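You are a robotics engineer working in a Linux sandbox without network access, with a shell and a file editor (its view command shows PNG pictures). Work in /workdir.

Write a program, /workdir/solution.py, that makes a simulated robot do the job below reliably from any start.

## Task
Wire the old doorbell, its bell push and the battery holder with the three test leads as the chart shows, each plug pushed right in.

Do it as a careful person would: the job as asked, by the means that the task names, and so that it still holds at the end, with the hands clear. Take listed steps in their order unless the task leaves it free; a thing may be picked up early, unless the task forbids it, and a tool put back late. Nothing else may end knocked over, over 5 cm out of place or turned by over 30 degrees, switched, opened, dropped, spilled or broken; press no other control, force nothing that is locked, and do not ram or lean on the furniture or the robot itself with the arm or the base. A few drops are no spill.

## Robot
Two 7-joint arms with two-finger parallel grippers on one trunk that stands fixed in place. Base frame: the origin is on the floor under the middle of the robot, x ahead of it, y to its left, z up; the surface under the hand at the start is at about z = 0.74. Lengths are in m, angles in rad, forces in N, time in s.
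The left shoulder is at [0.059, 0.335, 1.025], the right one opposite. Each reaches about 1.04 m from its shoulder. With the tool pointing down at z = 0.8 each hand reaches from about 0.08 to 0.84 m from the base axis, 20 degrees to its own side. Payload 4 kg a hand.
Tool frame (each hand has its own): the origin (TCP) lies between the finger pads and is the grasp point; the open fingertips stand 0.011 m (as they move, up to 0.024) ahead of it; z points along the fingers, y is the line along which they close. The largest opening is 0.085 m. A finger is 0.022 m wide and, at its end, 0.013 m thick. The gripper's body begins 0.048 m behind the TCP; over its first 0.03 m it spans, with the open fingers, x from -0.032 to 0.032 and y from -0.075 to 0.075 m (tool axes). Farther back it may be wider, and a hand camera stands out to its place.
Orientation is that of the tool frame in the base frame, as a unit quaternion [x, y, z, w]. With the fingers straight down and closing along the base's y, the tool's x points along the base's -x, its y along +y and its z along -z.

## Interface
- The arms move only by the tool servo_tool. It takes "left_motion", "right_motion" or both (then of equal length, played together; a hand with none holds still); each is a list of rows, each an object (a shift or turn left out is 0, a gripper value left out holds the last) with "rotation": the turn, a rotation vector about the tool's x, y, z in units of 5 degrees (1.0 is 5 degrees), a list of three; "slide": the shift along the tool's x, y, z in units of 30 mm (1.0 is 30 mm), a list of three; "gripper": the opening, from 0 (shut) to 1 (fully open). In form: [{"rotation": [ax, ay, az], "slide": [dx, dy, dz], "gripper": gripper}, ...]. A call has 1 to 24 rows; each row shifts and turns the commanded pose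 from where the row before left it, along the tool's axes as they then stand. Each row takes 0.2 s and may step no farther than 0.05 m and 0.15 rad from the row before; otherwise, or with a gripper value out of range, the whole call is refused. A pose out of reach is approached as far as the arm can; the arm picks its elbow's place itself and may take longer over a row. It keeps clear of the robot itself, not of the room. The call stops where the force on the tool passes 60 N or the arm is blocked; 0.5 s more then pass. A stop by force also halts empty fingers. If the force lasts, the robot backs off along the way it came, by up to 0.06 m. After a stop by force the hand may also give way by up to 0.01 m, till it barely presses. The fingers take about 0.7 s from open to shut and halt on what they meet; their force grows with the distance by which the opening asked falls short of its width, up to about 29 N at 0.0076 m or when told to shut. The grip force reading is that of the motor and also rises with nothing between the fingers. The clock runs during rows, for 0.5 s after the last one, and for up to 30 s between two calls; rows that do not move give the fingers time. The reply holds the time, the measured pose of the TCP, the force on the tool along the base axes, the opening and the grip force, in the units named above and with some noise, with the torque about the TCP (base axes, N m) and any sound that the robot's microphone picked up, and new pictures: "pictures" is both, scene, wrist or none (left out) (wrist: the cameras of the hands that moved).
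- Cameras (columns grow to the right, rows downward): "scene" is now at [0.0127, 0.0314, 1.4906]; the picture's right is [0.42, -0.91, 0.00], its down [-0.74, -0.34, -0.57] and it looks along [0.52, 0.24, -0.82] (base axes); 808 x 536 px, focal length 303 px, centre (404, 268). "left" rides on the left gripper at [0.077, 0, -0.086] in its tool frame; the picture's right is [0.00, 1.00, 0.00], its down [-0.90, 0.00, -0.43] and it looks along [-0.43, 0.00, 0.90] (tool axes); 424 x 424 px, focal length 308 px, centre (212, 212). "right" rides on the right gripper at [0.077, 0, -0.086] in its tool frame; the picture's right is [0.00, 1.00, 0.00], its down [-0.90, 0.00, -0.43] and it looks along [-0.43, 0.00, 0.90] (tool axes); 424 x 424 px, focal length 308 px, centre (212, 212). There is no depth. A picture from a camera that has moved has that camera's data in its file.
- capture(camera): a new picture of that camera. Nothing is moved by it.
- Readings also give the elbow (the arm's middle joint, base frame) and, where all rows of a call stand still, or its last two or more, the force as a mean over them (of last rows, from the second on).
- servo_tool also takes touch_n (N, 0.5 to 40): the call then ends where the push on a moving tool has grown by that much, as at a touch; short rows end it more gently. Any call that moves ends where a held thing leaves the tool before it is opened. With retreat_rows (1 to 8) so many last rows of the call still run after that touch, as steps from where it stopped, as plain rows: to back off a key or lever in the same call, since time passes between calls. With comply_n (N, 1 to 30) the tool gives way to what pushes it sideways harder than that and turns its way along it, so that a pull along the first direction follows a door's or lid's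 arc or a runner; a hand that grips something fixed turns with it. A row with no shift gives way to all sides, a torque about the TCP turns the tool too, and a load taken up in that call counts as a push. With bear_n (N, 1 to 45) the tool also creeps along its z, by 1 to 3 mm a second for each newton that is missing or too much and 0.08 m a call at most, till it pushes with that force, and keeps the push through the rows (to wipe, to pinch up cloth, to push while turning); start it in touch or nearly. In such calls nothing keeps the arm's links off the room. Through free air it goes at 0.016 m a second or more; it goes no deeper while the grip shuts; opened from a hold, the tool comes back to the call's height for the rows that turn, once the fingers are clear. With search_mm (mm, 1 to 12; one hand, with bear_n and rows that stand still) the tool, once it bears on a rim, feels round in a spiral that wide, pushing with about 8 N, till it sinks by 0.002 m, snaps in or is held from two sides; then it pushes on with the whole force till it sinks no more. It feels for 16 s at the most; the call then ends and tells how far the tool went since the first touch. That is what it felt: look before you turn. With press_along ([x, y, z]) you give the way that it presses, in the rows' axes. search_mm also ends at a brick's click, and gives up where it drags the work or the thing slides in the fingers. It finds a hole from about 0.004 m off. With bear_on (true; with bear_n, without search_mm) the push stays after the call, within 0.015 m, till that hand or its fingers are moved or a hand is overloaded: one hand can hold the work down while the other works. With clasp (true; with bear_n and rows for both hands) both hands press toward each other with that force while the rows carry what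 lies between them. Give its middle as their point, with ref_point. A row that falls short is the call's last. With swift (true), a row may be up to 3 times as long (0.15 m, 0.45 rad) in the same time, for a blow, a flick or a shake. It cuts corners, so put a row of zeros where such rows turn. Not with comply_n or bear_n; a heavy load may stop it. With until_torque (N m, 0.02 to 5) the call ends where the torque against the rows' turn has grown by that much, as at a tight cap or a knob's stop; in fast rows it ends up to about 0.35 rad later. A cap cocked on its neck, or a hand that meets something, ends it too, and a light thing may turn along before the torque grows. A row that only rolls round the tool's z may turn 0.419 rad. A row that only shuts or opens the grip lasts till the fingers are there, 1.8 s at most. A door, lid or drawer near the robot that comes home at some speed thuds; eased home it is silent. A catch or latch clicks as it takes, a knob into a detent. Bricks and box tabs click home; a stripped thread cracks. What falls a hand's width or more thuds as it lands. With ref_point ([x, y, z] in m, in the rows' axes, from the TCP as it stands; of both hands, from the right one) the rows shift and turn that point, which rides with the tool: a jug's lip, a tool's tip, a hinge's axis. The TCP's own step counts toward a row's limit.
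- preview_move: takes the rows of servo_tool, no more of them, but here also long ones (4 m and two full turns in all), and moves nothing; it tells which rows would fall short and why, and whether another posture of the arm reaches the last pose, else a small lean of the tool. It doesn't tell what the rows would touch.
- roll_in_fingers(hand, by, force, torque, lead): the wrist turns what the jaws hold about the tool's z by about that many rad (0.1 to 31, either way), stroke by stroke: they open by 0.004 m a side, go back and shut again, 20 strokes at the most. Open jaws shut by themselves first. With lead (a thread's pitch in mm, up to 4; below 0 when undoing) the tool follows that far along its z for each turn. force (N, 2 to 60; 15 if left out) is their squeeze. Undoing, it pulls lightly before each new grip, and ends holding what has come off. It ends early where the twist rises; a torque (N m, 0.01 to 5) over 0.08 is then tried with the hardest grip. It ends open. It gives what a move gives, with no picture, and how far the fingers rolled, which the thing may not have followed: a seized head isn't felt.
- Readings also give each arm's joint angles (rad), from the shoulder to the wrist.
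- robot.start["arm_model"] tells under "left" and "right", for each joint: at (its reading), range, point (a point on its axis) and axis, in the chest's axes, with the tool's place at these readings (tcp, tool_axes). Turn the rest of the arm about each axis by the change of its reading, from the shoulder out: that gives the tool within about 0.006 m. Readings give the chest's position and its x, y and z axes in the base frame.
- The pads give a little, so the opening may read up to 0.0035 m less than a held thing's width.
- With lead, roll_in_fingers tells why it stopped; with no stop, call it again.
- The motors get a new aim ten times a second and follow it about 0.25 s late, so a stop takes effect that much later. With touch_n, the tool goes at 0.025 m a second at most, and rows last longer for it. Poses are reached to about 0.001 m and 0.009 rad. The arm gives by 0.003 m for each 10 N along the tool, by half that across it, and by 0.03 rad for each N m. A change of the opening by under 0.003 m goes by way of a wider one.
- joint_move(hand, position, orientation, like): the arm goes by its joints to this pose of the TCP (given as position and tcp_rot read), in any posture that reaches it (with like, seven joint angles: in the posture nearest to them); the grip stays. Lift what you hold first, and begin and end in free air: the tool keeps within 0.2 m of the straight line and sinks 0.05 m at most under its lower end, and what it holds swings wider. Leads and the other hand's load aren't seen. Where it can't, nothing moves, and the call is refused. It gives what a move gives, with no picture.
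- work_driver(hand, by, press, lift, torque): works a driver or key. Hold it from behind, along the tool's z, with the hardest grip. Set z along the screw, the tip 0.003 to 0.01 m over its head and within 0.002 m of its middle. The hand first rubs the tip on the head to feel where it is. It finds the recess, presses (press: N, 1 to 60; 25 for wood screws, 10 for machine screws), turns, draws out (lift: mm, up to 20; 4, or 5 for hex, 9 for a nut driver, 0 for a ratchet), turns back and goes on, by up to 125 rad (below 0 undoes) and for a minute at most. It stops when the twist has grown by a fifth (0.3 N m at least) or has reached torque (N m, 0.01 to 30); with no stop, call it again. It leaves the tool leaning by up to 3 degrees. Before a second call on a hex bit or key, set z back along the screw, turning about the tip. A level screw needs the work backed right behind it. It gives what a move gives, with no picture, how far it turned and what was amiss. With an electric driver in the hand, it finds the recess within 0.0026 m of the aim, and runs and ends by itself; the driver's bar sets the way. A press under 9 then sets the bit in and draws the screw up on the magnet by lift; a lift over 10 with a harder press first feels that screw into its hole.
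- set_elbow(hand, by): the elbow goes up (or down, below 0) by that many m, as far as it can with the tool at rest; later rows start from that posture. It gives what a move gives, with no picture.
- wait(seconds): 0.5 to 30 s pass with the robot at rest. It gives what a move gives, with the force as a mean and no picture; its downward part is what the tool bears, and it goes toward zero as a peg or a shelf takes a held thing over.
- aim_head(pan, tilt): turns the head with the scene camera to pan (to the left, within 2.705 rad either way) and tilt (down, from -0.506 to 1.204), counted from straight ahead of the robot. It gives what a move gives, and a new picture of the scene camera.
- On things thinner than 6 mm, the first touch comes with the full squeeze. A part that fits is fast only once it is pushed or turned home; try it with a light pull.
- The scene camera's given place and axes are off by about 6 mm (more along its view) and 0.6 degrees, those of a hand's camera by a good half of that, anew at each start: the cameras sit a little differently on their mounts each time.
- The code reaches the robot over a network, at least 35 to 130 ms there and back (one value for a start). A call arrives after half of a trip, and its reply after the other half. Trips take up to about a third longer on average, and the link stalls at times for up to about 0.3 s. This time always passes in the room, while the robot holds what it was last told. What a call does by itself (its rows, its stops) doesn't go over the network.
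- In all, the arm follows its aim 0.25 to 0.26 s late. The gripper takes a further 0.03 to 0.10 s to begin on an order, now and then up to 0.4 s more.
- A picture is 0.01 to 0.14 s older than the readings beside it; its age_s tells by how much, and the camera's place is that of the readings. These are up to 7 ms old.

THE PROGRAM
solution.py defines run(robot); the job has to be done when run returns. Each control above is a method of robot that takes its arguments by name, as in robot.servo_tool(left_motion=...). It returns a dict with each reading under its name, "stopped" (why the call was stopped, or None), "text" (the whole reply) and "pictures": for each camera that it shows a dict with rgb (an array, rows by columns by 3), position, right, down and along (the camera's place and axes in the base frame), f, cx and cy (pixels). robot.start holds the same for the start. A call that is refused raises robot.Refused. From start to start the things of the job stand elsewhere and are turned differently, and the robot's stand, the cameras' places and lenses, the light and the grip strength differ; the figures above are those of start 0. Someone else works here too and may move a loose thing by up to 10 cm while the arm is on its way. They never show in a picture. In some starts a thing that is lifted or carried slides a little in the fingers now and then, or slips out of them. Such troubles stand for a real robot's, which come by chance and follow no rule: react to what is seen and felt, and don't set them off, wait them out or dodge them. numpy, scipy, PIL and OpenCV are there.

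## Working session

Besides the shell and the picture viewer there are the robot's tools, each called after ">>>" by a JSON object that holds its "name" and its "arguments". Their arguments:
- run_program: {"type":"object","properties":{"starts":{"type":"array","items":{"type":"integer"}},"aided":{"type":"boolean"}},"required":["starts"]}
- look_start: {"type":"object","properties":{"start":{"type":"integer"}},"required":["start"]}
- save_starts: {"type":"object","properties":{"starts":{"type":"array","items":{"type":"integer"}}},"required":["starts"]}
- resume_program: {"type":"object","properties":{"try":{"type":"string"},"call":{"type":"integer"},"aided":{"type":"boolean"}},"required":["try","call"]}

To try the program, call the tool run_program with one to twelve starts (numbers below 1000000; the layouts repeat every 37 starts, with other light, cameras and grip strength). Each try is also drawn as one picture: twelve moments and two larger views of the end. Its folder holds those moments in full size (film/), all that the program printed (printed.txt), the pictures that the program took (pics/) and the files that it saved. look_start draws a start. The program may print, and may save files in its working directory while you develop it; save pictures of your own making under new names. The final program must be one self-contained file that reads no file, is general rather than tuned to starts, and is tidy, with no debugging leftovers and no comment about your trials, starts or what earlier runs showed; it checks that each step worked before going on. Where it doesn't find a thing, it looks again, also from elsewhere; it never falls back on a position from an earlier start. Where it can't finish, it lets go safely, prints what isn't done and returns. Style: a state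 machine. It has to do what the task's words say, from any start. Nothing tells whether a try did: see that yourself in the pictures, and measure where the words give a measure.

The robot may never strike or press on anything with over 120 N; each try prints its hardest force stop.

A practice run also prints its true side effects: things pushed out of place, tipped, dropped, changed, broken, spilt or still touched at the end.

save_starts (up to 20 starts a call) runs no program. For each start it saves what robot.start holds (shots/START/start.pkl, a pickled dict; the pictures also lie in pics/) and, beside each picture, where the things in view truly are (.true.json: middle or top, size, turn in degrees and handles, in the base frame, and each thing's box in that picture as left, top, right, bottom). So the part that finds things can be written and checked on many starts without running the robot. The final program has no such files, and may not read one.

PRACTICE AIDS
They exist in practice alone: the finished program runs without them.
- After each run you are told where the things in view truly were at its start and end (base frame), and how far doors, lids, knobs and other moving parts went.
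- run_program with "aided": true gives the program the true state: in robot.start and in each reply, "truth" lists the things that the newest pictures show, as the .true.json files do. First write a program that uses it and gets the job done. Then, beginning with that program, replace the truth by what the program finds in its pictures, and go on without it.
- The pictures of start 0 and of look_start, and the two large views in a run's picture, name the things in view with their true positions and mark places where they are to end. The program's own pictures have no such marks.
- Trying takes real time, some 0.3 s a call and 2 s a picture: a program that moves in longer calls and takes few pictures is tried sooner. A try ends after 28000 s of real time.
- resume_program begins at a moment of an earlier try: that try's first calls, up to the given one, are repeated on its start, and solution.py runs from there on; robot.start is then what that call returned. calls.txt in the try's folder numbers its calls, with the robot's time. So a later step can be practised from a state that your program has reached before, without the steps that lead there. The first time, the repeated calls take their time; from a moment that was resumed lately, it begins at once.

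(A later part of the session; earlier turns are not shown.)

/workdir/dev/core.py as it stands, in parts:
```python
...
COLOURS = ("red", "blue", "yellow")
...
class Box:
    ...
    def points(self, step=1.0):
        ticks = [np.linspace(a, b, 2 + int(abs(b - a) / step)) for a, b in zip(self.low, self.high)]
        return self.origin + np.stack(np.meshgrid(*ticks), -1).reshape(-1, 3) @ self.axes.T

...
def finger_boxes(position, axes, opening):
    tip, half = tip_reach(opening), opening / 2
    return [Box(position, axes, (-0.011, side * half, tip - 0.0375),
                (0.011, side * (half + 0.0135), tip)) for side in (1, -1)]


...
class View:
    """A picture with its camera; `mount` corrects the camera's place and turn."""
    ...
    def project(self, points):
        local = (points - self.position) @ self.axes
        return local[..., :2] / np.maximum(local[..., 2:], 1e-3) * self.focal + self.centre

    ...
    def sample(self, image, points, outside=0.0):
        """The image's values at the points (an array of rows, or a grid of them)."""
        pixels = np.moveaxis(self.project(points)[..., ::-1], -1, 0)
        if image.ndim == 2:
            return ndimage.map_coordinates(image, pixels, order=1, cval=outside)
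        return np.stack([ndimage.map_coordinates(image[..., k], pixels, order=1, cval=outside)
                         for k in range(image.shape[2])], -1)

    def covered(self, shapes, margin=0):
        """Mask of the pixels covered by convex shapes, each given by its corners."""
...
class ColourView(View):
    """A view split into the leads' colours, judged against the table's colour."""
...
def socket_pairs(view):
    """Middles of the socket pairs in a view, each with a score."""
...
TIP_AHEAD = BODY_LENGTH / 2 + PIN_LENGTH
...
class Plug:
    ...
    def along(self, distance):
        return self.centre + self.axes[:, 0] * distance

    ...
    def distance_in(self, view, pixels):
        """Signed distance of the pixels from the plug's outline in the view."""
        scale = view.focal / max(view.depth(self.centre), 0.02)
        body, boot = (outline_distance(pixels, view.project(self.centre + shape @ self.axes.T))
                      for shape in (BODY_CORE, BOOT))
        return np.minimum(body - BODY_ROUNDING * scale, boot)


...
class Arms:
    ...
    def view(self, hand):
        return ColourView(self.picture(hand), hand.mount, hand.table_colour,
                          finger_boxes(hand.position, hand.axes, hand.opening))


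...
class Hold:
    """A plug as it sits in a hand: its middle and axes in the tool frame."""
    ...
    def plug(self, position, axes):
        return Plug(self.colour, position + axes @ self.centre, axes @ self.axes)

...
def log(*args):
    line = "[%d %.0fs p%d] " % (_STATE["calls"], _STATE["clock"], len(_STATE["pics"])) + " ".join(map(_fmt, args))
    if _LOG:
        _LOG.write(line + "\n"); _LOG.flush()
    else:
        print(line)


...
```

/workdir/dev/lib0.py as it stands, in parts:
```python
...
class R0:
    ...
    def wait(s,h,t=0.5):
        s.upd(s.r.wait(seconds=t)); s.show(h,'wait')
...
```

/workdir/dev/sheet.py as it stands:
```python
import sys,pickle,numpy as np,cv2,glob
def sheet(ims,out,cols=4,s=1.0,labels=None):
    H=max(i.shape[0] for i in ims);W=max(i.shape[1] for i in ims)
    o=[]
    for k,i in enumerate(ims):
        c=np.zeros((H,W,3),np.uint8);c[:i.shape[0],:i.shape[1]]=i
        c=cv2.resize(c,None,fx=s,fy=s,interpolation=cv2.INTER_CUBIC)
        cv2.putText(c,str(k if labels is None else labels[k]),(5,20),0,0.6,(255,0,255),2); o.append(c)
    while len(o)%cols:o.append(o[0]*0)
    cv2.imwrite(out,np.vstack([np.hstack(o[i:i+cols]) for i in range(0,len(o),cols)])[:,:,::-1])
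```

>>> {"name": "run_program", "arguments": {"starts": [3]}}

```text
start 3: the program ran to its end; ended at 358 s after 240 calls; force stops 0; side effects: none; picture: runs/011_start3/film.png
truly, at the start (base frame, m): red test lead middle [0.553, -0.039, 0.743]; red test plug middle [0.627, 0.033, 0.747], turned -84.0 degrees; red test plug middle [0.663, -0.08, 0.747], turned -82.0 degrees; blue test lead middle [0.588, 0.168, 0.743]; blue test plug middle [0.682, 0.226, 0.747], turned -91.0 degrees; blue test plug middle [0.679, 0.106, 0.747], turned -91.0 degrees; yellow test lead middle [0.529, 0.111, 0.742]; yellow test plug middle [0.688, 0.343, 0.747], turned -93.0 degrees; yellow test plug middle [0.658, -0.139, 0.747], turned -97.0 degrees
truly, at the end (base frame, m): red test lead middle [0.621, 0.115, 0.764]; red test plug middle [0.712, 0.183, 0.776], turned -90.0 degrees; red test plug middle [0.712, 0.047, 0.776], turned -90.0 degrees; blue test lead middle [0.627, -0.065, 0.777]; blue test plug middle [0.712, -0.007, 0.776], turned -90.0 degrees; blue test plug middle [0.712, -0.143, 0.776], turned -90.0 degrees; yellow test lead middle [0.525, 0.083, 0.746]; yellow test plug middle [0.712, 0.237, 0.776], turned -90.0 degrees; yellow test plug middle [0.659, -0.139, 0.747], turned -95.0 degrees
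Not plugged in: bell D
```

```bash
cd /workdir; cat runs/011_start3/log.txt
```

```text
[21 37s p10] calibration [[0.7194 0.2373 0.7749] [0.7194 0.1832 0.7749] [0.7191 0.0472 0.7755] [0.7191 -0.0068 0.7755] [0.7185 -0.1429 0.776] [0.7186 -0.1968 0.7761]] left:[0.0053 0.0006 -0.0026 -0.0036 -0.0041 0.0025] right:[0.0036 -0.0021 0.0022 -0.0049 -0.0047 0.0005] [0.05 0.07 0.09 0.07 0.04 0.05 0.09 0.04 0.04 0.13 0.09 0.08 0.12 0.06 0.08 0.07 0.03 0.09 0.11 0.09]
[24 40s p12] survey yellow:[<y 0.6484 -0.1365 0.7475 y-7 p-0 m0.84> <y 0.6780 0.3435 0.7475 y-2 p-0 m0.84>] red:[<r 0.6179 0.0322 0.7475 y6 p0 m0.91> <r 0.6527 -0.0810 0.7475 y8 p0 m0.87>] blue:[<b 0.6723 0.2265 0.7475 y-1 p-0 m0.90> <b 0.6697 0.1067 0.7475 y-1 p-0 m0.86>]
[24 40s p12] choose <b 0.6697 0.1067 0.7475 y-1 p-0 m0.86> 4 [right 30]
[26 45s p13] look [<b 0.6691 0.1066 0.7475 y-1 p-0 m0.93>]
[28 48s p14] look [<b 0.6682 0.1066 0.7475 y-1 p-0 m0.92>]
[28 48s p14] flat <b 0.6690 0.1066 0.7475 y-1 p-0 m0.92> free <b 0.6696 0.1065 0.7465 y-1 p5 m0.93>
[31 54s p14] down [-0.764 0.3412 -0.4304] [0.7 -0.2 0.2]
[32 56s p14] gripped 0.014 [0.0 -0.01 0.21]
[33 56s p15] hold [-1.7 -0.0 24.6] 29.91 seen [-2.1 0.0 27.2] 28.16 0.8734
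[34 70s p15] carried True [0.6 0.0 -0.2] 0.014
[35 70s p16] hold [-1.7 -0.0 24.6] 29.91 seen [-2.8 -0.0 27.2] 28.26 0.8833
[37 73s p16] aligned [-4.7 0.1 0.5] [-0.2 0.6 0.1]
[38 75s p16] entered [6.3 0.0 0.5] [-3.4 -0.8 -0.7]
[39 79s p16]   ! None snap [heard: snap]
[39 79s p16] pushed [17.0 0.0 0.5] [-16.5 -2.0 3.4] 1
[40 80s p16] eased [17.0 0.0 0.6] [-0.5 -0.1 -2.4]
[43 83s p17] seat [-0.4892 -0.1976 0.0] 0.9158
[47 86s p19] survey yellow:[<y 0.6779 0.3430 0.7475 y-2 p-0 m0.84> <y 0.6378 -0.1366 0.7475 y-173 p0 m0.69>] red:[<r 0.6177 0.0324 0.7475 y6 p0 m0.95> <r 0.6526 -0.0814 0.7475 y9 p0 m0.88>] blue:[<b 0.6064 0.0573 0.7475 y56 p0 m0.89>]
[47 86s p19] choose <b 0.6064 0.0573 0.7475 y56 p0 m0.89> 3 [left 20]
[49 91s p20] look [<b 0.6066 0.0579 0.7475 y56 p0 m0.95>]
[51 94s p21] look [<b 0.6063 0.0578 0.7475 y56 p0 m0.93>]
[51 94s p21] flat <b 0.6063 0.0576 0.7475 y56 p0 m0.91> free <b 0.6065 0.0574 0.7476 y56 p2 m0.91>
[55 102s p21]   ! stopped in row 5 (left hand): the force on the tool changed by as much as was asked; the commanded pose now lies on the row's line, as far along as the tool got None [stopped in row 5 (left hand): the force on the tool changed by as much as was asked; the commanded pose now lies on the row's line, as far along as the tool got]
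[55 102s p21] down [0.5 -1.2 11.9] [-0.5 0.0 0.6]
[56 103s p21] gripped 0.0138 [0.5 0.18 0.65]
[57 103s p22] hold [2.1 0.0 34.3] 20.19 seen [1.3 0.0 36.7] 20.69 0.9181
[58 110s p22] carried True [0.1 0.2 -0.1] 0.0138
[59 110s p23] hold [2.1 0.0 34.3] 20.19 seen [0.5 -0.0 37.1] 20.91 0.9257
[60 112s p23] aligned [-4.8 -0.2 0.4] [-0.8 -0.6 0.7]
[61 114s p23] entered [5.7 -0.4 -0.4] [-4.0 1.4 1.7]
[62 118s p23]   ! None snap [heard: snap]
[62 118s p23] pushed [17.4 -0.4 -2.0] [-16.2 4.5 4.6] 1
[63 119s p23] eased [17.6 -0.3 -0.9] [-1.7 -1.3 -2.7]
[66 122s p24] seat [-0.0987 -0.0328 0.0] 0.9161
[70 125s p26] survey yellow:[<y 0.6764 0.3429 0.7475 y-2 p-0 m0.84> <y 0.6390 -0.1362 0.7475 y-173 p-0 m0.71>] red:[<r 0.6173 0.0324 0.7475 y9 p0 m0.91> <r 0.6527 -0.0812 0.7475 y8 p0 m0.89>]
[70 125s p26] choose <r 0.6173 0.0324 0.7475 y9 p0 m0.91> 1 [left 15]
[72 130s p27] look [<r 0.6184 0.0319 0.7475 y9 p0 m0.91>]
[74 132s p28] look [<r 0.6179 0.0316 0.7475 y8 p0 m0.92>]
[74 132s p28] flat <r 0.6184 0.0319 0.7475 y9 p0 m0.92> free <r 0.6181 0.0317 0.7480 y8 p3 m0.92>
[77 138s p28] down [-2.0 0.4 -1.8] [-0.5 0.3 0.2]
[78 139s p28] gripped 0.014 [0.24 0.22 -0.03]
[79 139s p29] hold [-3.9 -0.0 21.6] 14.88 seen [-3.4 -0.0 22.5] 11.4 0.9273
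[80 149s p29] carried True [0.9 0.8 -0.3] 0.014
[81 149s p30] hold [-3.9 -0.0 21.6] 14.88 seen [-3.4 -0.0 23.2] 9.828 0.8883
[83 152s p30] aligned [-5.4 0.1 -0.1] [-0.1 0.2 -0.7]
[84 154s p30] entered [5.1 -0.3 0.1] [-3.6 -0.4 0.6]
[85 158s p30]   ! None snap [heard: snap]
[85 158s p30] pushed [16.7 -0.2 0.4] [-19.4 1.6 8.5] 1
[86 159s p30] eased [16.6 -0.3 0.7] [1.3 -1.9 2.3]
[89 162s p31] seat [-1.1 -0.4 0.0] 0.9164
[93 165s p33] survey yellow:[<y 0.6763 0.3428 0.7475 y-2 p-0 m0.86> <y 0.6397 -0.1365 0.7475 y-173 p-0 m0.68>] red:[<r 0.6264 -0.0065 0.7475 y-47 p-0 m0.90>]
[93 165s p33] choose <r 0.6264 -0.0065 0.7475 y-47 p-0 m0.90> 2 [left 15]
[95 169s p34] look [<r 0.6275 -0.0063 0.7475 y-46 p-0 m0.88>]
[97 172s p35] look [<r 0.6266 -0.0059 0.7475 y-47 p-0 m0.88>]
[97 172s p35] flat <r 0.6270 -0.0061 0.7475 y-47 p-0 m0.88> free <r 0.6277 -0.0071 0.7455 y-47 p6 m0.89>
[100 177s p35]   ! stopped in row 7 (left hand): the force on the tool changed by as much as was asked; the commanded pose now lies on the row's line, as far along as the tool got None [stopped in row 7 (left hand): the force on the tool changed by as much as was asked; the commanded pose now lies on the row's line, as far along as the tool got]
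[100 177s p35] down [0.3 0.5 7.8] [-1.3 -0.8 1.0]
[101 178s p35] gripped 0.0146 [0.1 0.5 1.3]
[102 178s p36] hold [0.5 -0.0 29.8] 14.86 seen [-0.3 -0.0 31.3] 11.31 0.8718
[103 185s p36] carried True [0.8 0.4 0.1] 0.0139
[104 185s p37] hold [0.5 -0.0 29.8] 14.86 seen [0.0 0.0 32.7] 16.24 0.8959
[106 187s p37] aligned [-4.7 0.1 -0.3] [-0.1 0.4 -0.2]
[107 190s p37] entered [0.1 -1.4 -2.4] [-12.4 1.6 2.7]
[110 195s p38]   ! stopped in row 13 (left hand): the force on the tool changed by as much as was asked; the commanded pose now lies on the row's line, as far along as the tool got None [stopped in row 13 (left hand): the force on the tool changed by as much as was asked; the commanded pose now lies on the row's line, as far along as the tool got]
[118 203s p42] survey yellow:[<y 0.6772 0.3429 0.7475 y-1 p-0 m0.84> <y 0.6479 -0.1379 0.7475 y-10 p-0 m0.80>] red:[<r 0.6426 0.0465 0.7475 y-20 p-0 m0.91>]
[118 203s p42] choose <r 0.6426 0.0465 0.7475 y-20 p-0 m0.91> 2 [left 15]
[120 207s p43] look [<r 0.6430 0.0469 0.7475 y-19 p-0 m0.94>]
[122 211s p44] look [<r 0.6420 0.0471 0.7475 y-20 p-0 m0.93>]
[122 211s p44] flat <r 0.6424 0.0471 0.7475 y-19 p-0 m0.92> free <r 0.6422 0.0471 0.7478 y-20 p4 m0.92>
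[128 220s p44] down [-0.8285 -0.3788 -0.7731] [0.4 -0.5 -0.4]
[129 221s p44] gripped 0.0139 [0.07 -0.08 -0.12]
[130 221s p45] hold [-2.6 0.0 21.0] 15.1 seen [-2.9 0.0 22.7] 12.37 0.9245
[131 226s p45] carried True [1.5 0.2 -0.9] 0.0139
[132 226s p46] hold [-2.6 0.0 21.0] 15.1 seen [-2.8 0.0 22.9] 12 0.9285
[135 229s p46] aligned [-4.0 -0.5 -0.3] [0.3 -0.6 -0.6]
[136 232s p46] entered [0.4 -0.1 -2.3] [-10.1 1.5 2.7]
[139 237s p47]   ! stopped in row 13 (left hand): the force on the tool changed by as much as was asked; the commanded pose now lies on the row's line, as far along as the tool got None [stopped in row 13 (left hand): the force on the tool changed by as much as was asked; the commanded pose now lies on the row's line, as far along as the tool got]
[147 246s p51] survey yellow:[<y 0.6779 0.3430 0.7475 y-2 p-0 m0.87> <y 0.6479 -0.1376 0.7475 y-9 p-0 m0.80>] red:[<r 0.6394 0.0465 0.7475 y-20 p-0 m0.90>]
[147 246s p51] choose <r 0.6394 0.0465 0.7475 y-20 p-0 m0.90> 2 [left 15]
[149 250s p52] look [<r 0.6399 0.0467 0.7475 y-20 p-0 m0.90>]
[151 253s p53] look [<r 0.6406 0.0464 0.7475 y-20 p-0 m0.93>]
[151 253s p53] flat <r 0.6407 0.0463 0.7475 y-20 p-0 m0.91> free <r 0.6413 0.0461 0.7465 y-20 p6 m0.91>
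[155 263s p53] down [-1.0 -0.4 -1.9] [0.2 0.2 0.0]
[156 264s p53] gripped 0.0137 [-0.11 -0.25 0.89]
[157 264s p54] hold [-2.7 0.0 20.6] 15.24 seen [-3.2 0.0 22.2] 12.37 0.9207
[158 269s p54] carried True [-0.7 0.2 -0.9] 0.0137
[159 269s p55] hold [-2.7 0.0 20.6] 15.24 seen [-2.9 0.0 22.3] 11.62 0.9248
[161 272s p55] aligned [-4.1 0.3 -0.5] [0.3 0.2 -0.2]
[162 274s p55] entered [5.7 -0.0 0.3] [-3.1 -0.2 2.4]
[163 278s p55]   ! None snap [heard: snap]
[163 278s p55] pushed [17.1 0.0 0.4] [-19.7 4.9 8.7] 1
[164 279s p55] eased [17.0 0.0 0.4] [-4.1 1.4 2.1]
[167 283s p56] seat [-0.5338 -0.4113 0.0] 0.9128
[174 288s p60] survey yellow:[<y 0.6771 0.3429 0.7475 y-2 p-0 m0.84> <y 0.6475 -0.1381 0.7475 y-9 p-0 m0.81>]
[174 288s p60] choose <y 0.6771 0.3429 0.7475 y-2 p-0 m0.84> 0 [left 15]
[176 291s p61] look [<y 0.6782 0.3441 0.7475 y-2 p-0 m0.86>]
[178 294s p62] look [<y 0.6775 0.3437 0.7475 y-2 p-0 m0.92>]
[178 294s p62] flat <y 0.6780 0.3439 0.7475 y-2 p-0 m0.88> free <y 0.6787 0.3438 0.7462 y-2 p4 m0.88>
[183 302s p62] down [-0.1259 -0.3962 -0.3731] [0.1 -0.1 -0.2]
[184 304s p62] gripped 0.0143 [-0.07 0.22 0.36]
[185 304s p63] hold [-1.1 0.0 21.1] 14.83 seen [-0.3 -0.0 22.1] 12.52 0.9234
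[186 313s p63] carried True [0.8 -0.7 0.5] 0.0143
[187 313s p64] hold [-1.1 0.0 21.1] 14.83 seen [-1.7 -0.0 23.5] 13.03 0.9284
[189 315s p64] aligned [-3.6 -0.2 0.2] [-0.3 0.2 -0.3]
[190 318s p64] entered [6.0 -0.2 0.8] [-4.5 1.1 1.3]
[191 322s p64]   ! None snap [heard: snap]
[191 322s p64] pushed [16.6 -0.3 0.8] [-18.5 1.8 7.5] 1
[192 323s p64] eased [16.5 -0.3 0.8] [-3.8 0.5 2.3]
[195 326s p65] seat [-0.5985 -0.5052 0.0] 0.8763
[202 331s p69] survey yellow:[<y 0.6475 -0.1384 0.7475 y-7 p-0 m0.81>]
[202 331s p69] choose <y 0.6475 -0.1384 0.7475 y-7 p-0 m0.81> 5 [right 15]
[204 334s p70] look []
[211 339s p74] survey yellow:[<y 0.6485 -0.1381 0.7475 y-5 p-0 m0.85>]
[211 339s p74] choose <y 0.6485 -0.1381 0.7475 y-5 p-0 m0.85> 5 [right 15]
[213 342s p75] look []
[220 347s p79] survey yellow:[<y 0.6474 -0.1382 0.7475 y-6 p-0 m0.81>]
[220 347s p79] choose <y 0.6474 -0.1382 0.7475 y-6 p-0 m0.81> 5 [right 15]
[222 350s p80] look []
[229 356s p84] survey yellow:[<y 0.6486 -0.1383 0.7475 y-6 p-0 m0.84>]
[230 358s p84] real seconds 697.4
```

View /workdir/runs/011_start3/film.png

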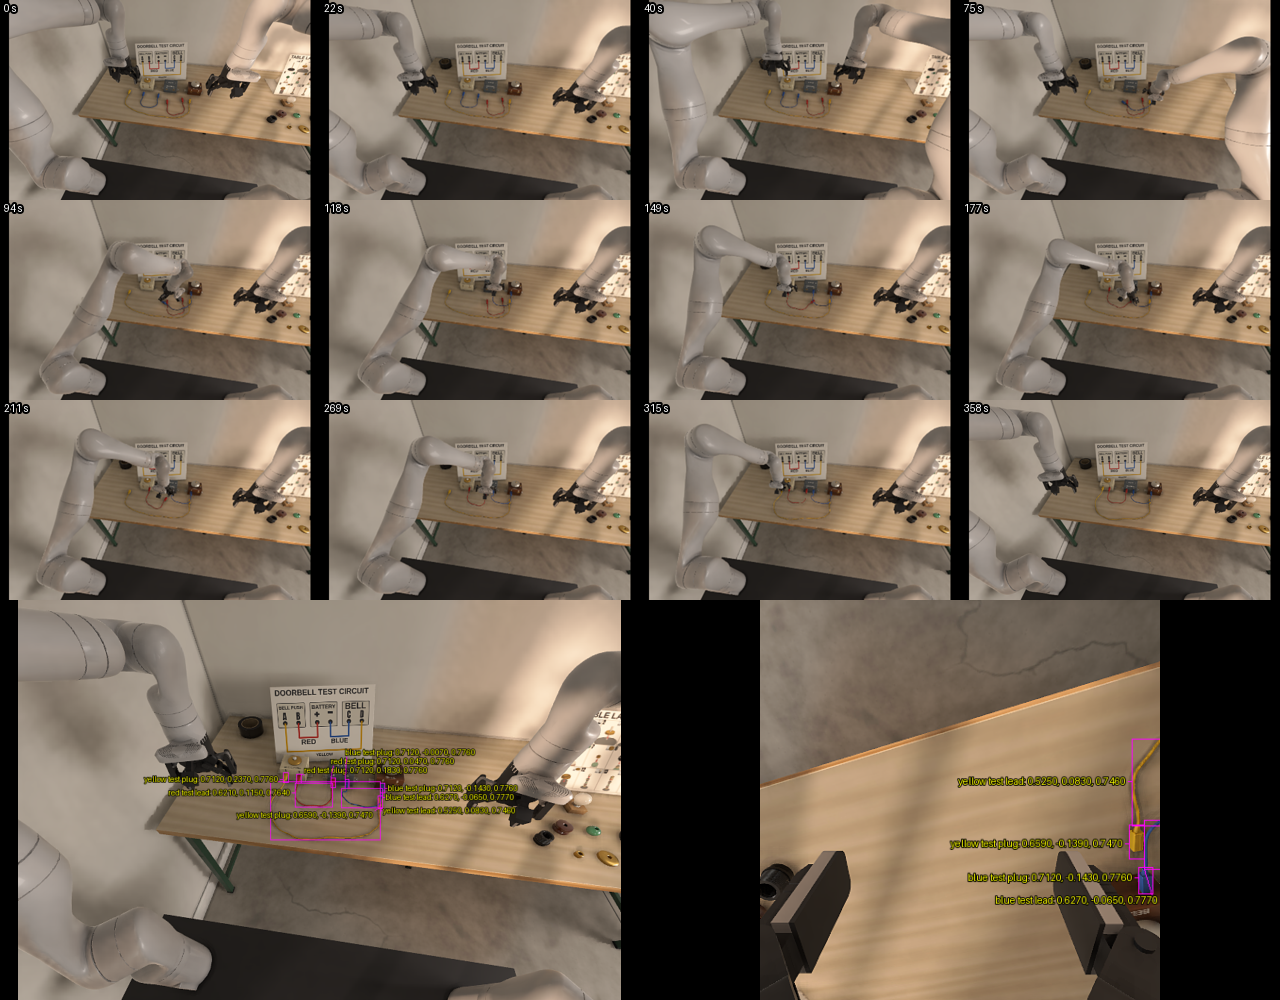

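```bash
cd /workdir && cat > dev/ld.py <<'E'
import os,sys,pickle,glob
os.environ['OFFLINE']='1'; sys.path.insert(0,'/workdir/dev')
import numpy as np,cv2
from core import *
from sheet import sheet
def load(run):
    d=run if os.path.isdir(run) else glob.glob(f'/workdir/runs/{int(run):03d}_start*')[0] if str(run).isdigit() else glob.glob('/workdir/runs/'+run+'*')[0]
    L=pickle.load(open(d+'/log.pkl','rb'))
    for e in L: e['pic']['rgb']=cv2.imdecode(e['png'],1)
    return L
def cview(e): return ColourView(e['pic'],e['mount'],e['table'],finger_boxes(e['position'],e['axes'],e['opening']))
E
cat > dev/show.py <<'E'
from ld import *
L=load(sys.argv[1]); idx=[int(a) for a in sys.argv[2].split(',')]
s=float(sys.argv[3]) if len(sys.argv)>3 else 1.0
cols=int(sys.argv[4]) if len(sys.argv)>4 else 3
sheet([L[i-1]['pic']['rgb'] for i in idx],'/workdir/view/a.png',cols,s,[f"p{i} {L[i-1]['state']}" for i in idx])
E
cd dev && python3 show.py 11 36,37,38,46,47,55,16,70,69
```

```text
(no output)
```

View /workdir/view/a.png

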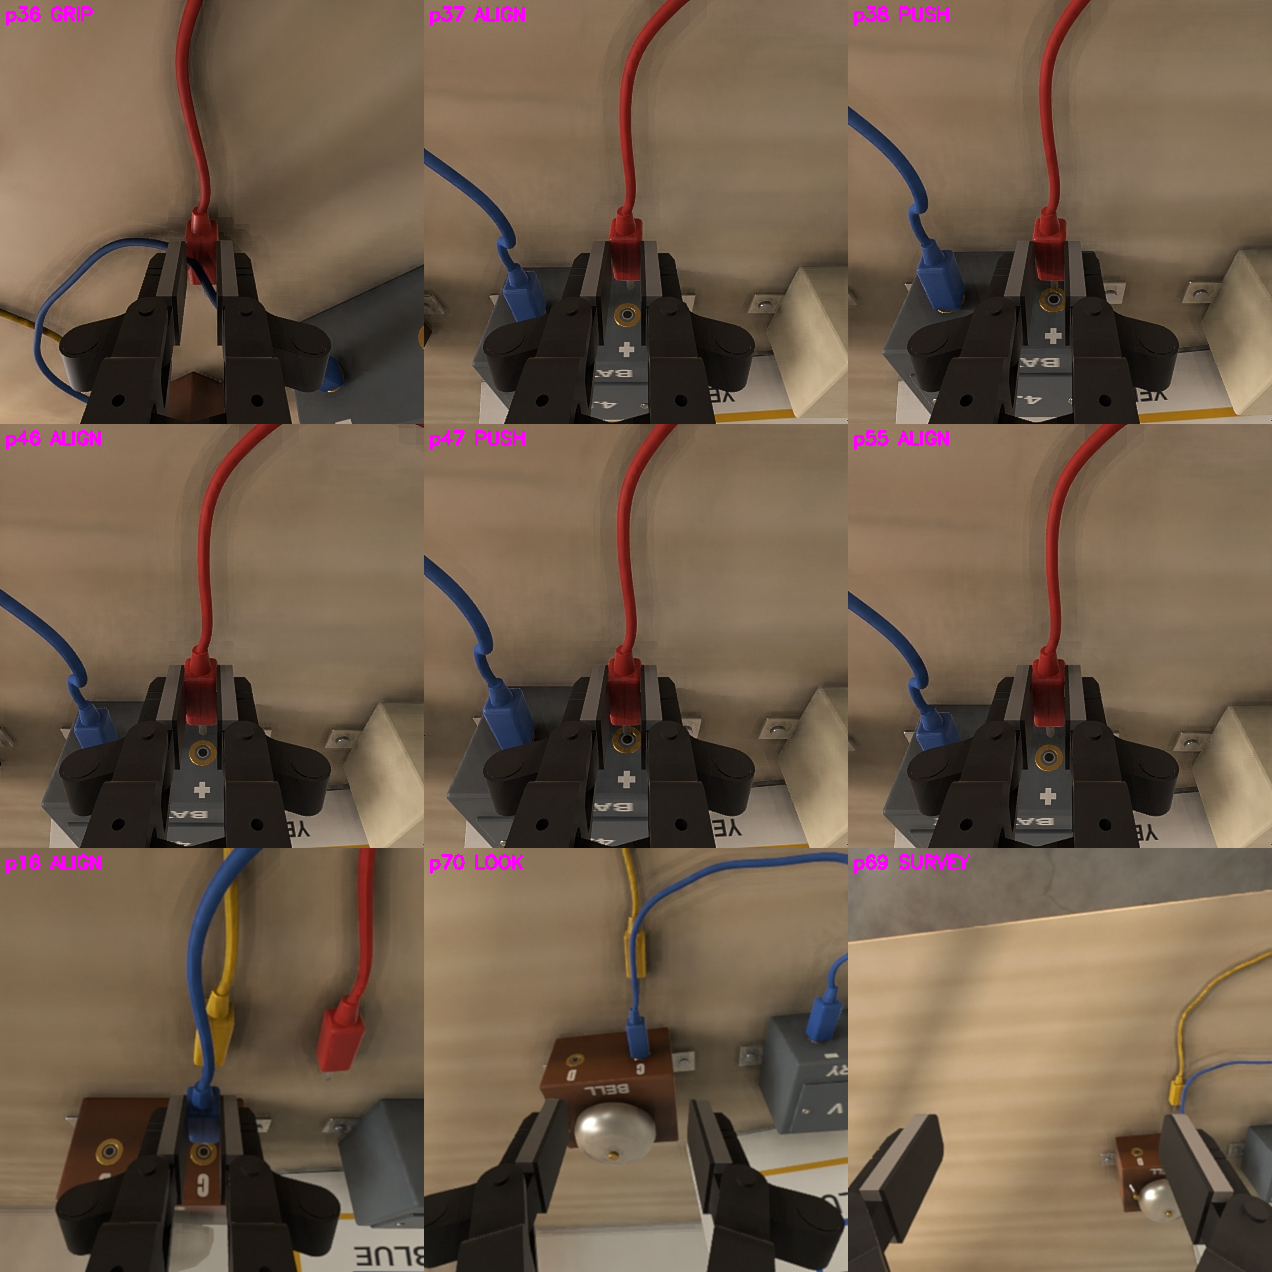

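```bash
cd /workdir && ls shots/3 shots/3/pics runs/011_start3 | head -40; python3 -c "
import json
d=json.load(open('shots/3/pics/000_scene.true.json'));print(json.dumps(d)[:2500])"; ls view dev; head -5 runs/011_start3/calls.txt
```

```text
runs/011_start3:
calls.txt
film
film.png
log.pkl
log.txt
pics
printed.txt
solution.py

shots/3:
pics
start.pkl

shots/3/pics:
000_left.json
000_left.png
000_left.true.json
000_right.json
000_right.png
000_right.true.json
000_scene.json
000_scene.png
000_scene.true.json
{"time_s": 0.0, "things": [{"name": "red test lead", "centre": [0.553, -0.039, 0.743], "corners": [[0.63, -0.085, 0.747], [0.595, 0.029, 0.747], [0.514, 0.003, 0.742], [0.548, -0.092, 0.742]], "top_z": 0.747, "box": [423, 274, 471, 309]}, {"name": "red test plug", "centre": [0.627, 0.033, 0.747], "size": [0.014, 0.014, 0.049], "yaw": -84.0, "tilt": 90, "foot_top_z": [0.74, 0.754], "box": [421, 264, 427, 281]}, {"name": "red test plug", "centre": [0.663, -0.08, 0.747], "size": [0.014, 0.014, 0.049], "yaw": -82.0, "tilt": 90, "foot_top_z": [0.74, 0.754], "box": [461, 259, 468, 275]}, {"name": "blue test lead", "centre": [0.588, 0.168, 0.743], "corners": [[0.647, 0.107, 0.747], [0.649, 0.227, 0.747], [0.561, 0.213, 0.742], [0.574, 0.112, 0.742]], "top_z": 0.747, "box": [352, 257, 399, 289]}, {"name": "blue test plug", "centre": [0.682, 0.226, 0.747], "size": [0.014, 0.014, 0.049], "yaw": -91.0, "tilt": 90, "foot_top_z": [0.74, 0.754], "box": [357, 243, 364, 258]}, {"name": "blue test plug", "centre": [0.679, 0.106, 0.747], "size": [0.014, 0.014, 0.049], "yaw": -91.0, "tilt": 90, "foot_top_z": [0.74, 0.754], "box": [397, 248, 403, 263]}, {"name": "yellow test lead", "centre": [0.529, 0.111, 0.742], "corners": [[0.656, 0.345, 0.747], [0.554, 0.335, 0.742], [0.512, -0.094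, 0.742], [0.626, -0.135, 0.747]], "top_z": 0.747, "box": [311, 251, 484, 317]}, {"name": "yellow test plug", "centre": [0.688, 0.343, 0.747], "size": [0.014, 0.014, 0.049], "yaw": -93.0, "tilt": 90, "foot_top_z": [0.74, 0.754], "box": [319, 238, 327, 252]}, {"name": "yellow test plug", "centre": [0.658, -0.139, 0.747], "size": [0.014, 0.014, 0.049], "yaw": -97.0, "tilt": 90, "foot_top_z": [0.74, 0.754], "box": [481, 262, 488, 278]}]}
dev:
ba1.py
build.sh
col.py
core.py
ld.py
lib0.py
m1.py
mont.py
parts
sheet.py
show.py
t_dim.py
t_plug.py
t_ring.py

view:
a.png
b.png
c.png
1 1.9 s servo_tool
2 2.0 s capture
3 4.6 s capture
4 9.3 s servo_tool
5 9.4 s capture
```

```bash
cd /workdir/dev && cat > boards.py <<'E'
from ld import *
import json
out={}
for s in range(37):
    st=pickle.load(open(f'../shots/{s}/start.pkl','rb'))
    sc=View(st['pictures']['scene'])
    # brown bell front: darkest reddish blob on plane z=0.77
    pairs=[]
    for h in('left','right'): pairs+=socket_pairs(View(st['pictures'][h]))
    T=json.load(open(f'../shots/{s}/pics/000_scene.true.json'))['things']
    P={c:sorted([t for t in T if t['name']==c+' test plug'],key=lambda t:-t['centre'][1]) for c in COLOURS}
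    print(s,[(round(p[0],3),round(p[1],3),round(float(q),2)) for p,q in [(a.tolist(),b) for a,b in pairs]],{c[0]:round(np.mean([t['centre'][1] for t in P[c]]).item(),2) for c in P})
E
python3 boards.py
```

```text
0 [(0.623, 0.069, 0.68), (0.623, 0.26, 0.6), (0.624, -0.118, 0.49)] {'r': 0.03, 'b': 0.17, 'y': 0.15}
1 [(0.719, 0.258, 0.8), (0.72, 0.069, 0.67), (0.726, -0.122, 0.64)] {'r': -0.01, 'b': 0.06, 'y': 0.07}
2 [(0.566, 0.071, 0.59), (0.566, 0.263, 0.58), (0.572, -0.122, 0.5)] {'r': 0.1, 'b': 0.13, 'y': 0.06}
3 [(0.716, 0.207, 0.74), (0.72, -0.17, 0.63)] {'r': -0.02, 'b': 0.17, 'y': 0.1}
4 [(0.615, -0.028, 0.54), (0.615, 0.16, 0.56), (0.621, -0.221, 0.53)] {'r': -0.15, 'b': 0.06, 'y': -0.09}
5 [(0.71, 0.205, 0.56), (0.723, -0.167, 0.7), (0.723, 0.026, 0.64)] {'r': -0.02, 'b': 0.15, 'y': 0.14}
6 [(0.726, 0.117, 0.74), (0.728, 0.308, 0.73), (0.723, -0.065, 0.56)] {'r': 0.01, 'b': 0.17, 'y': 0.01}
7 [(0.57, 0.117, 0.52), (0.572, 0.307, 0.51), (0.572, 0.123, 0.6)] {'r': 0.13, 'b': 0.19, 'y': 0.08}
8 [(0.572, 0.26, 0.58), (0.573, 0.068, 0.56), (0.573, 0.069, 0.57)] {'r': -0.01, 'b': 0.16, 'y': 0.1}
9 [(0.722, 0.068, 0.77), (0.722, 0.26, 0.75), (0.72, -0.122, 0.69)] {'r': -0.04, 'b': 0.21, 'y': 0.04}
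10 [(0.671, 0.258, 0.74), (0.678, -0.121, 0.63)] {'r': 0.02, 'b': 0.15, 'y': 0.14}
11 [(0.618, -0.084, 0.79), (0.618, 0.107, 0.66), (0.627, -0.271, 0.54), (0.627, -0.076, 0.63)] {'r': -0.22, 'b': -0.03, 'y': 0.03}
12 [(0.669, 0.212, 0.59), (0.675, -0.169, 0.64)] {'r': 0.02, 'b': 0.08, 'y': 0.06}
13 [(0.719, 0.209, 0.77), (0.725, -0.172, 0.64)] {'r': -0.11, 'b': 0.15, 'y': 0.05}
14 [(0.569, -0.269, 0.5)] {'r': -0.16, 'b': 0.06, 'y': -0.04}
15 [(0.717, 0.017, 0.78), (0.717, 0.205, 0.72), (0.722, -0.168, 0.69)] {'r': -0.1, 'b': 0.1, 'y': -0.0}
16 [(0.666, 0.109, 0.7), (0.674, -0.271, 0.55)] {'r': -0.2, 'b': 0.06, 'y': -0.18}
17 [(0.665, 0.162, 0.63), (0.666, -0.028, 0.56), (0.671, -0.029, 0.5), (0.672, -0.218, 0.65)] {'r': -0.11, 'b': 0.08, 'y': 0.03}
18 [(0.62, -0.268, 0.54), (0.62, -0.08, 0.56)] {'r': -0.18, 'b': -0.02, 'y': -0.09}
19 [(0.725, 0.11, 0.72), (0.726, -0.27, 0.75)] {'r': -0.16, 'b': 0.0, 'y': -0.2}
20 [(0.618, 0.068, 0.66), (0.618, 0.26, 0.65), (0.623, -0.118, 0.54), (0.623, 0.078, 0.62)] {'r': -0.05, 'b': 0.16, 'y': 0.05}
21 [(0.57, 0.069, 0.5), (0.572, 0.26, 0.5)] {'r': -0.04, 'b': 0.06, 'y': 0.19}
22 [(0.62, 0.023, 0.65), (0.62, 0.211, 0.64), (0.621, -0.166, 0.58), (0.624, -0.169, 0.61)] {'r': -0.12, 'b': 0.08, 'y': -0.03}
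23 [(0.716, -0.082, 0.65), (0.716, 0.11, 0.65), (0.719, -0.269, 0.6)] {'r': -0.19, 'b': -0.0, 'y': -0.1}
24 [(0.725, 0.011, 0.76), (0.719, -0.18, 0.67)] {'r': -0.04, 'b': 0.17, 'y': 0.08}
25 [(0.666, 0.263, 0.65), (0.672, -0.112, 0.62)] {'r': 0.01, 'b': 0.16, 'y': 0.12}
26 [(0.674, 0.212, 0.65), (0.675, -0.171, 0.64)] {'r': -0.04, 'b': 0.1, 'y': 0.03}
27 [(0.57, 0.161, 0.51), (0.572, -0.03, 0.5), (0.575, -0.218, 0.56)] {'r': -0.05, 'b': 0.11, 'y': -0.13}
28 [(0.672, 0.16, 0.71), (0.674, -0.223, 0.68)] {'r': 0.01, 'b': 0.06, 'y': 0.03}
29 [(0.618, 0.209, 0.64), (0.62, 0.019, 0.54), (0.62, 0.019, 0.55)] {'r': -0.05, 'b': 0.09, 'y': 0.04}
30 [(0.618, 0.021, 0.66), (0.62, 0.21, 0.71), (0.62, -0.175, 0.56)] {'r': -0.08, 'b': 0.08, 'y': -0.11}
31 [(0.66, 0.31, 0.7), (0.669, -0.073, 0.49)] {'r': 0.12, 'b': 0.2, 'y': 0.1}
32 [(0.572, 0.072, 0.59), (0.573, 0.263, 0.58)] {'r': 0.0, 'b': 0.16, 'y': 0.03}
33 [(0.621, 0.116, 0.65), (0.621, 0.309, 0.61), (0.62, 0.117, 0.58)] {'r': 0.01, 'b': 0.17, 'y': 0.15}
34 [(0.678, 0.016, 0.74), (0.678, 0.211, 0.67), (0.677, -0.166, 0.61)] {'r': 0.04, 'b': 0.11, 'y': 0.12}
35 [(0.618, 0.212, 0.7), (0.62, 0.023, 0.67), (0.62, 0.018, 0.57)] {'r': -0.01, 'b': 0.08, 'y': -0.02}
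36 [(0.665, 0.158, 0.64), (0.671, -0.218, 0.55)] {'r': -0.16, 'b': 0.03, 'y': 0.09}
```

```bash
cd /workdir/dev && cat > lay.py <<'E'
from ld import *
import json
BX={0:(.619,.07),1:(.719,.07),2:(.569,.07),3:(.719,.02),4:(.619,-.03),5:(.719,.02),6:(.719,.12),7:(.569,.12),8:(.569,.07),9:(.719,.07),10:(.669,.07),11:(.619,-.08),12:(.669,.02),13:(.719,.02),14:(.569,-.08),15:(.719,.02),16:(.669,-.08),17:(.669,-.03),18:(.619,-.08),19:(.719,-.08),20:(.619,.07),21:(.569,.07),22:(.619,.02),23:(.719,-.08),24:(.719,.02),25:(.669,.07),26:(.669,.02),27:(.569,-.03),28:(.669,-.03),29:(.619,.02),30:(.619,.02),31:(.669,.12),32:(.569,.07),33:(.619,.12),34:(.669,.02),35:(.619,.02),36:(.669,-.03)}
SY=[.217,.163,.027,-.027,-.163,-.217]
if __name__=='__main__':
  ims=[]
  for s in range(37):
    st=pickle.load(open(f'../shots/{s}/start.pkl','rb'))
    bx,by=BX[s]
    X,Y=np.meshgrid(bx+0.06-np.arange(0,0.40,0.002),by+0.44-np.arange(0,0.88,0.002),indexing='ij')
    G=np.stack([X,Y,X*0+0.745],-1)
    im=View(st['pictures']['scene']).sample(st['pictures']['scene']['rgb'].astype(np.float32),G)
    for h in ('left','right'):
        v=View(st['pictures'][h]); px=v.project(G); hid=v.covered([b.points() for b in finger_boxes(np.array(st[h+'_position']),Rotation.from_quat(st[h+'_tcp_rot']).as_matrix(),0.085)],3)
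        ok=(px.min(-1)>1)&(px[...,0]<422)&(px[...,1]<300)&(v.sample(hid.astype(np.float32),G)<0.1)
        im[ok]=v.sample(v.rgb.astype(np.float32),G)[ok]
    im=np.ascontiguousarray(np.clip(im*1.15,0,255).astype(np.uint8))
    P=lambda x,y:(int((0.44-y)/0.002),int((0.06-x)/0.002))
    for y,c in zip(SY,[(255,255,0),(255,0,0),(255,0,0),(0,0,255),(0,0,255),(255,255,0)]): cv2.circle(im,P(0,y),4,c,-1)
    ims.append(im)
  sheet(ims[:20],'../view/a.png',4,0.85); sheet(ims[20:],'../view/b.png',4,0.85,list(range(20,37)))
E
python3 lay.py
```

```text
(no output)
```

View /workdir/view/a.png

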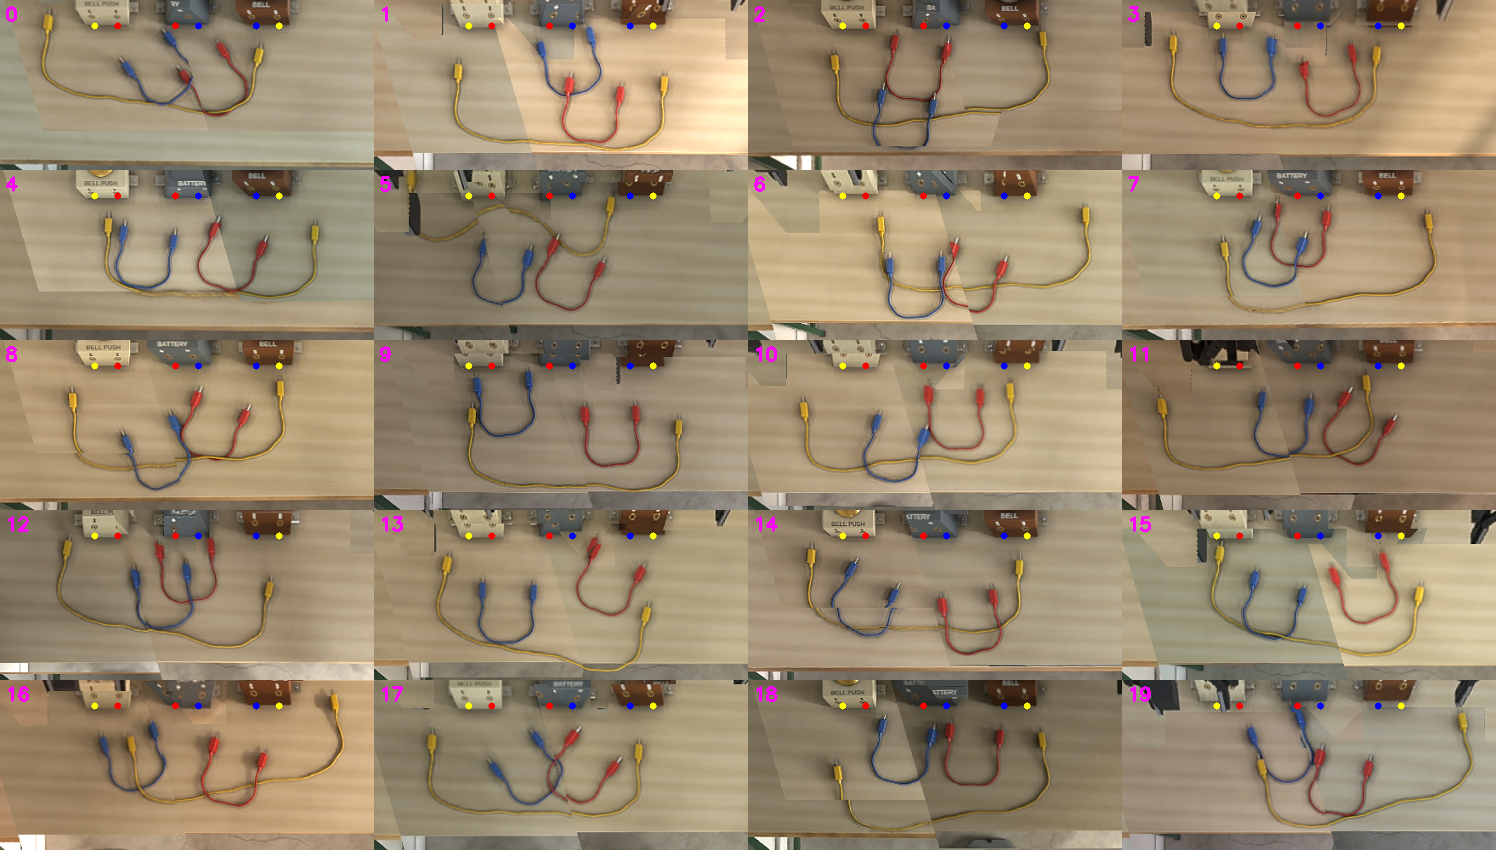

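View /workdir/view/b.png

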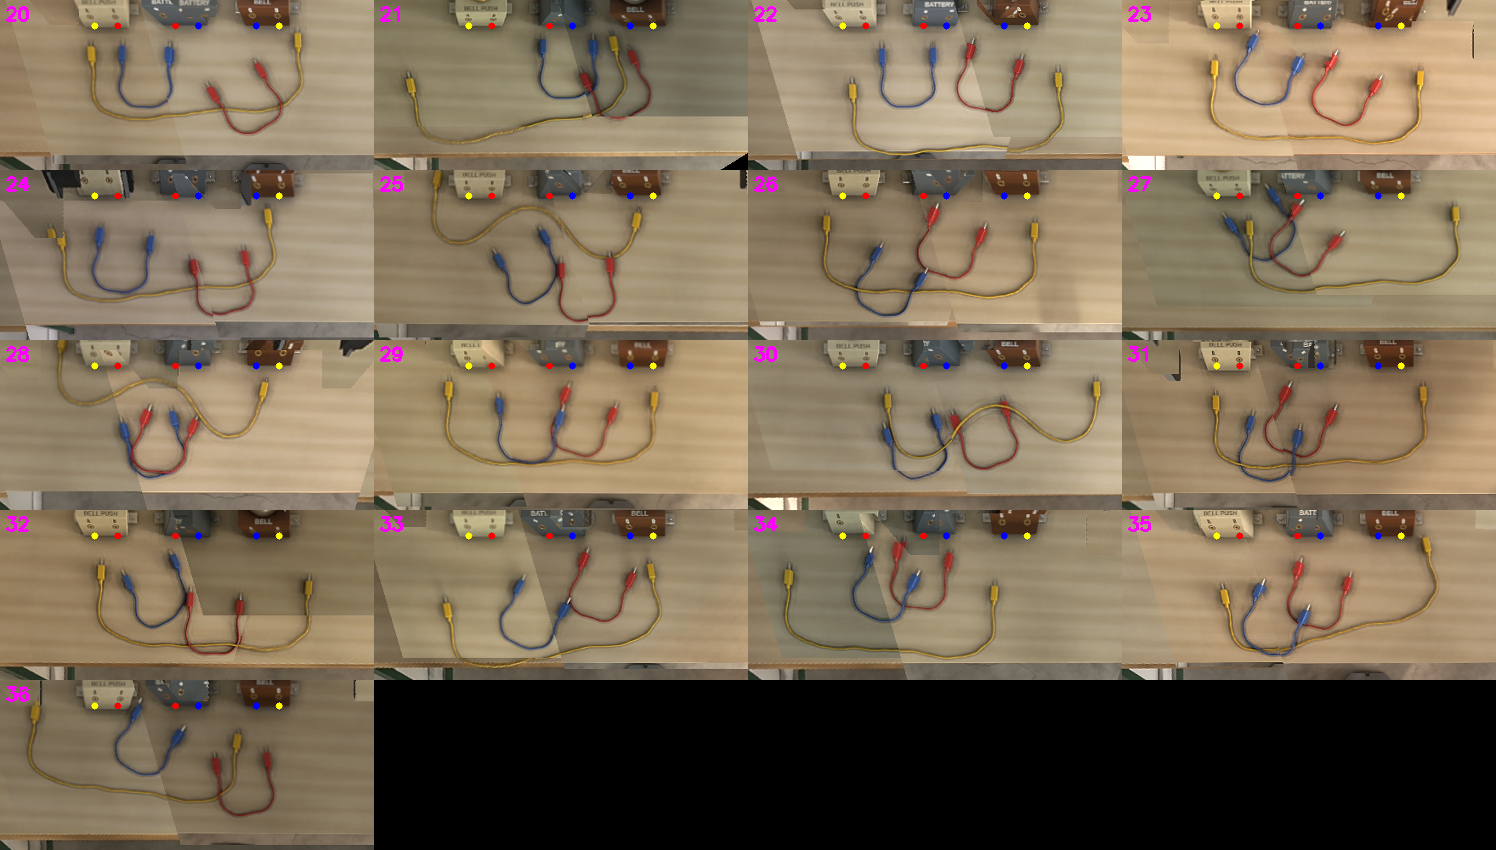

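```bash
cd /workdir && sed -n 132,142p runs/011_start3/calls.txt; cat > solution.py <<'E'
import numpy as np, time
from scipy.spatial.transform import Rotation
def run(robot):
    r=robot.start
    def show(tag,r):
        print(tag,r['clock'],np.round(np.array(r['left_position'])*1000,1),r['left_ft_force'],r.get('left_mean force'),r['left_opening'],[l for l in r['text'].split('\n') if not l.startswith(('left','right','chest','head','clock'))])
    r=robot.wait(seconds=0.5); show('start',r)
    A=Rotation.from_quat(r['left_tcp_rot']).as_matrix()
    def sl(v,n=2,**k):
        return robot.servo_tool(left_motion=[{'slide':(np.array(v)@A/30/n).tolist()}]*n+[{}]*2,**k)
    ax=(np.array([1.,0,0])@A).tolist()
    for dz in (-2,5.5,-5):
        show('back',sl([-9,0,0]))
        show('shift',sl([0,0,dz]))
        show('fwd',sl([4,0,0]))
        r=robot.servo_tool(left_motion=[{}]*3,bear_n=8,search_mm=5,press_along=ax); show('search',r)
        r=robot.wait(seconds=0.5); show('wait',r)
        x=r['left_position'][0]*1000
        show('out',sl([-(x-682.0),0,0],6))
E
```

```text
132 217.4 s servo_tool
133 219.5 s servo_tool
134 220.9 s servo_tool
135 221.0 s capture
136 225.9 s servo_tool
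137 225.9 s capture
138 227.5 s servo_tool
139 228.4 s servo_tool
140 229.4 s servo_tool
141 231.9 s servo_tool
142 232.0 s capture
```

```bash
cd /workdir/dev && cat > t_hold.py <<'E'
from ld import *
def over(view,plug,s=5,r=55):
    c=np.round(view.project(plug.along(0))).astype(int)
    u,v=np.meshgrid(np.arange(-r*s,r*s)/s+c[0],np.arange(-r*s,r*s)/s+c[1])
    im=cv2.remap(view.rgb,u.astype(np.float32),v.astype(np.float32),cv2.INTER_CUBIC)
    im=np.clip((im/255.)**0.6*255,0,255).astype(np.uint8)
    d=plug.distance_in(view,np.stack([u.ravel(),v.ravel()],1)).reshape(u.shape)
    im[np.abs(d)<0.12]=(0,255,0)
    t=(view.project(plug.along(TIP_AHEAD))-c+r)*s; cv2.circle(im,tuple(np.round(t).astype(int)),3,(0,255,255),1)
    return im
if __name__=='__main__':
    L=load(sys.argv[1]); ims=[];lab=[]
    for i in map(int,sys.argv[2].split(',')):
        e=L[i-1]; v=cview(e); p=Hold(*e['hold']).plug(e['position'],e['axes'])
        ims.append(over(v,p,4,50)); lab.append(f'p{i}')
    sheet(ims,'../view/a.png',4,1,lab)
E
python3 t_hold.py 11 15,16,22,23,30,47,55,64
```

```text
(no output)
```

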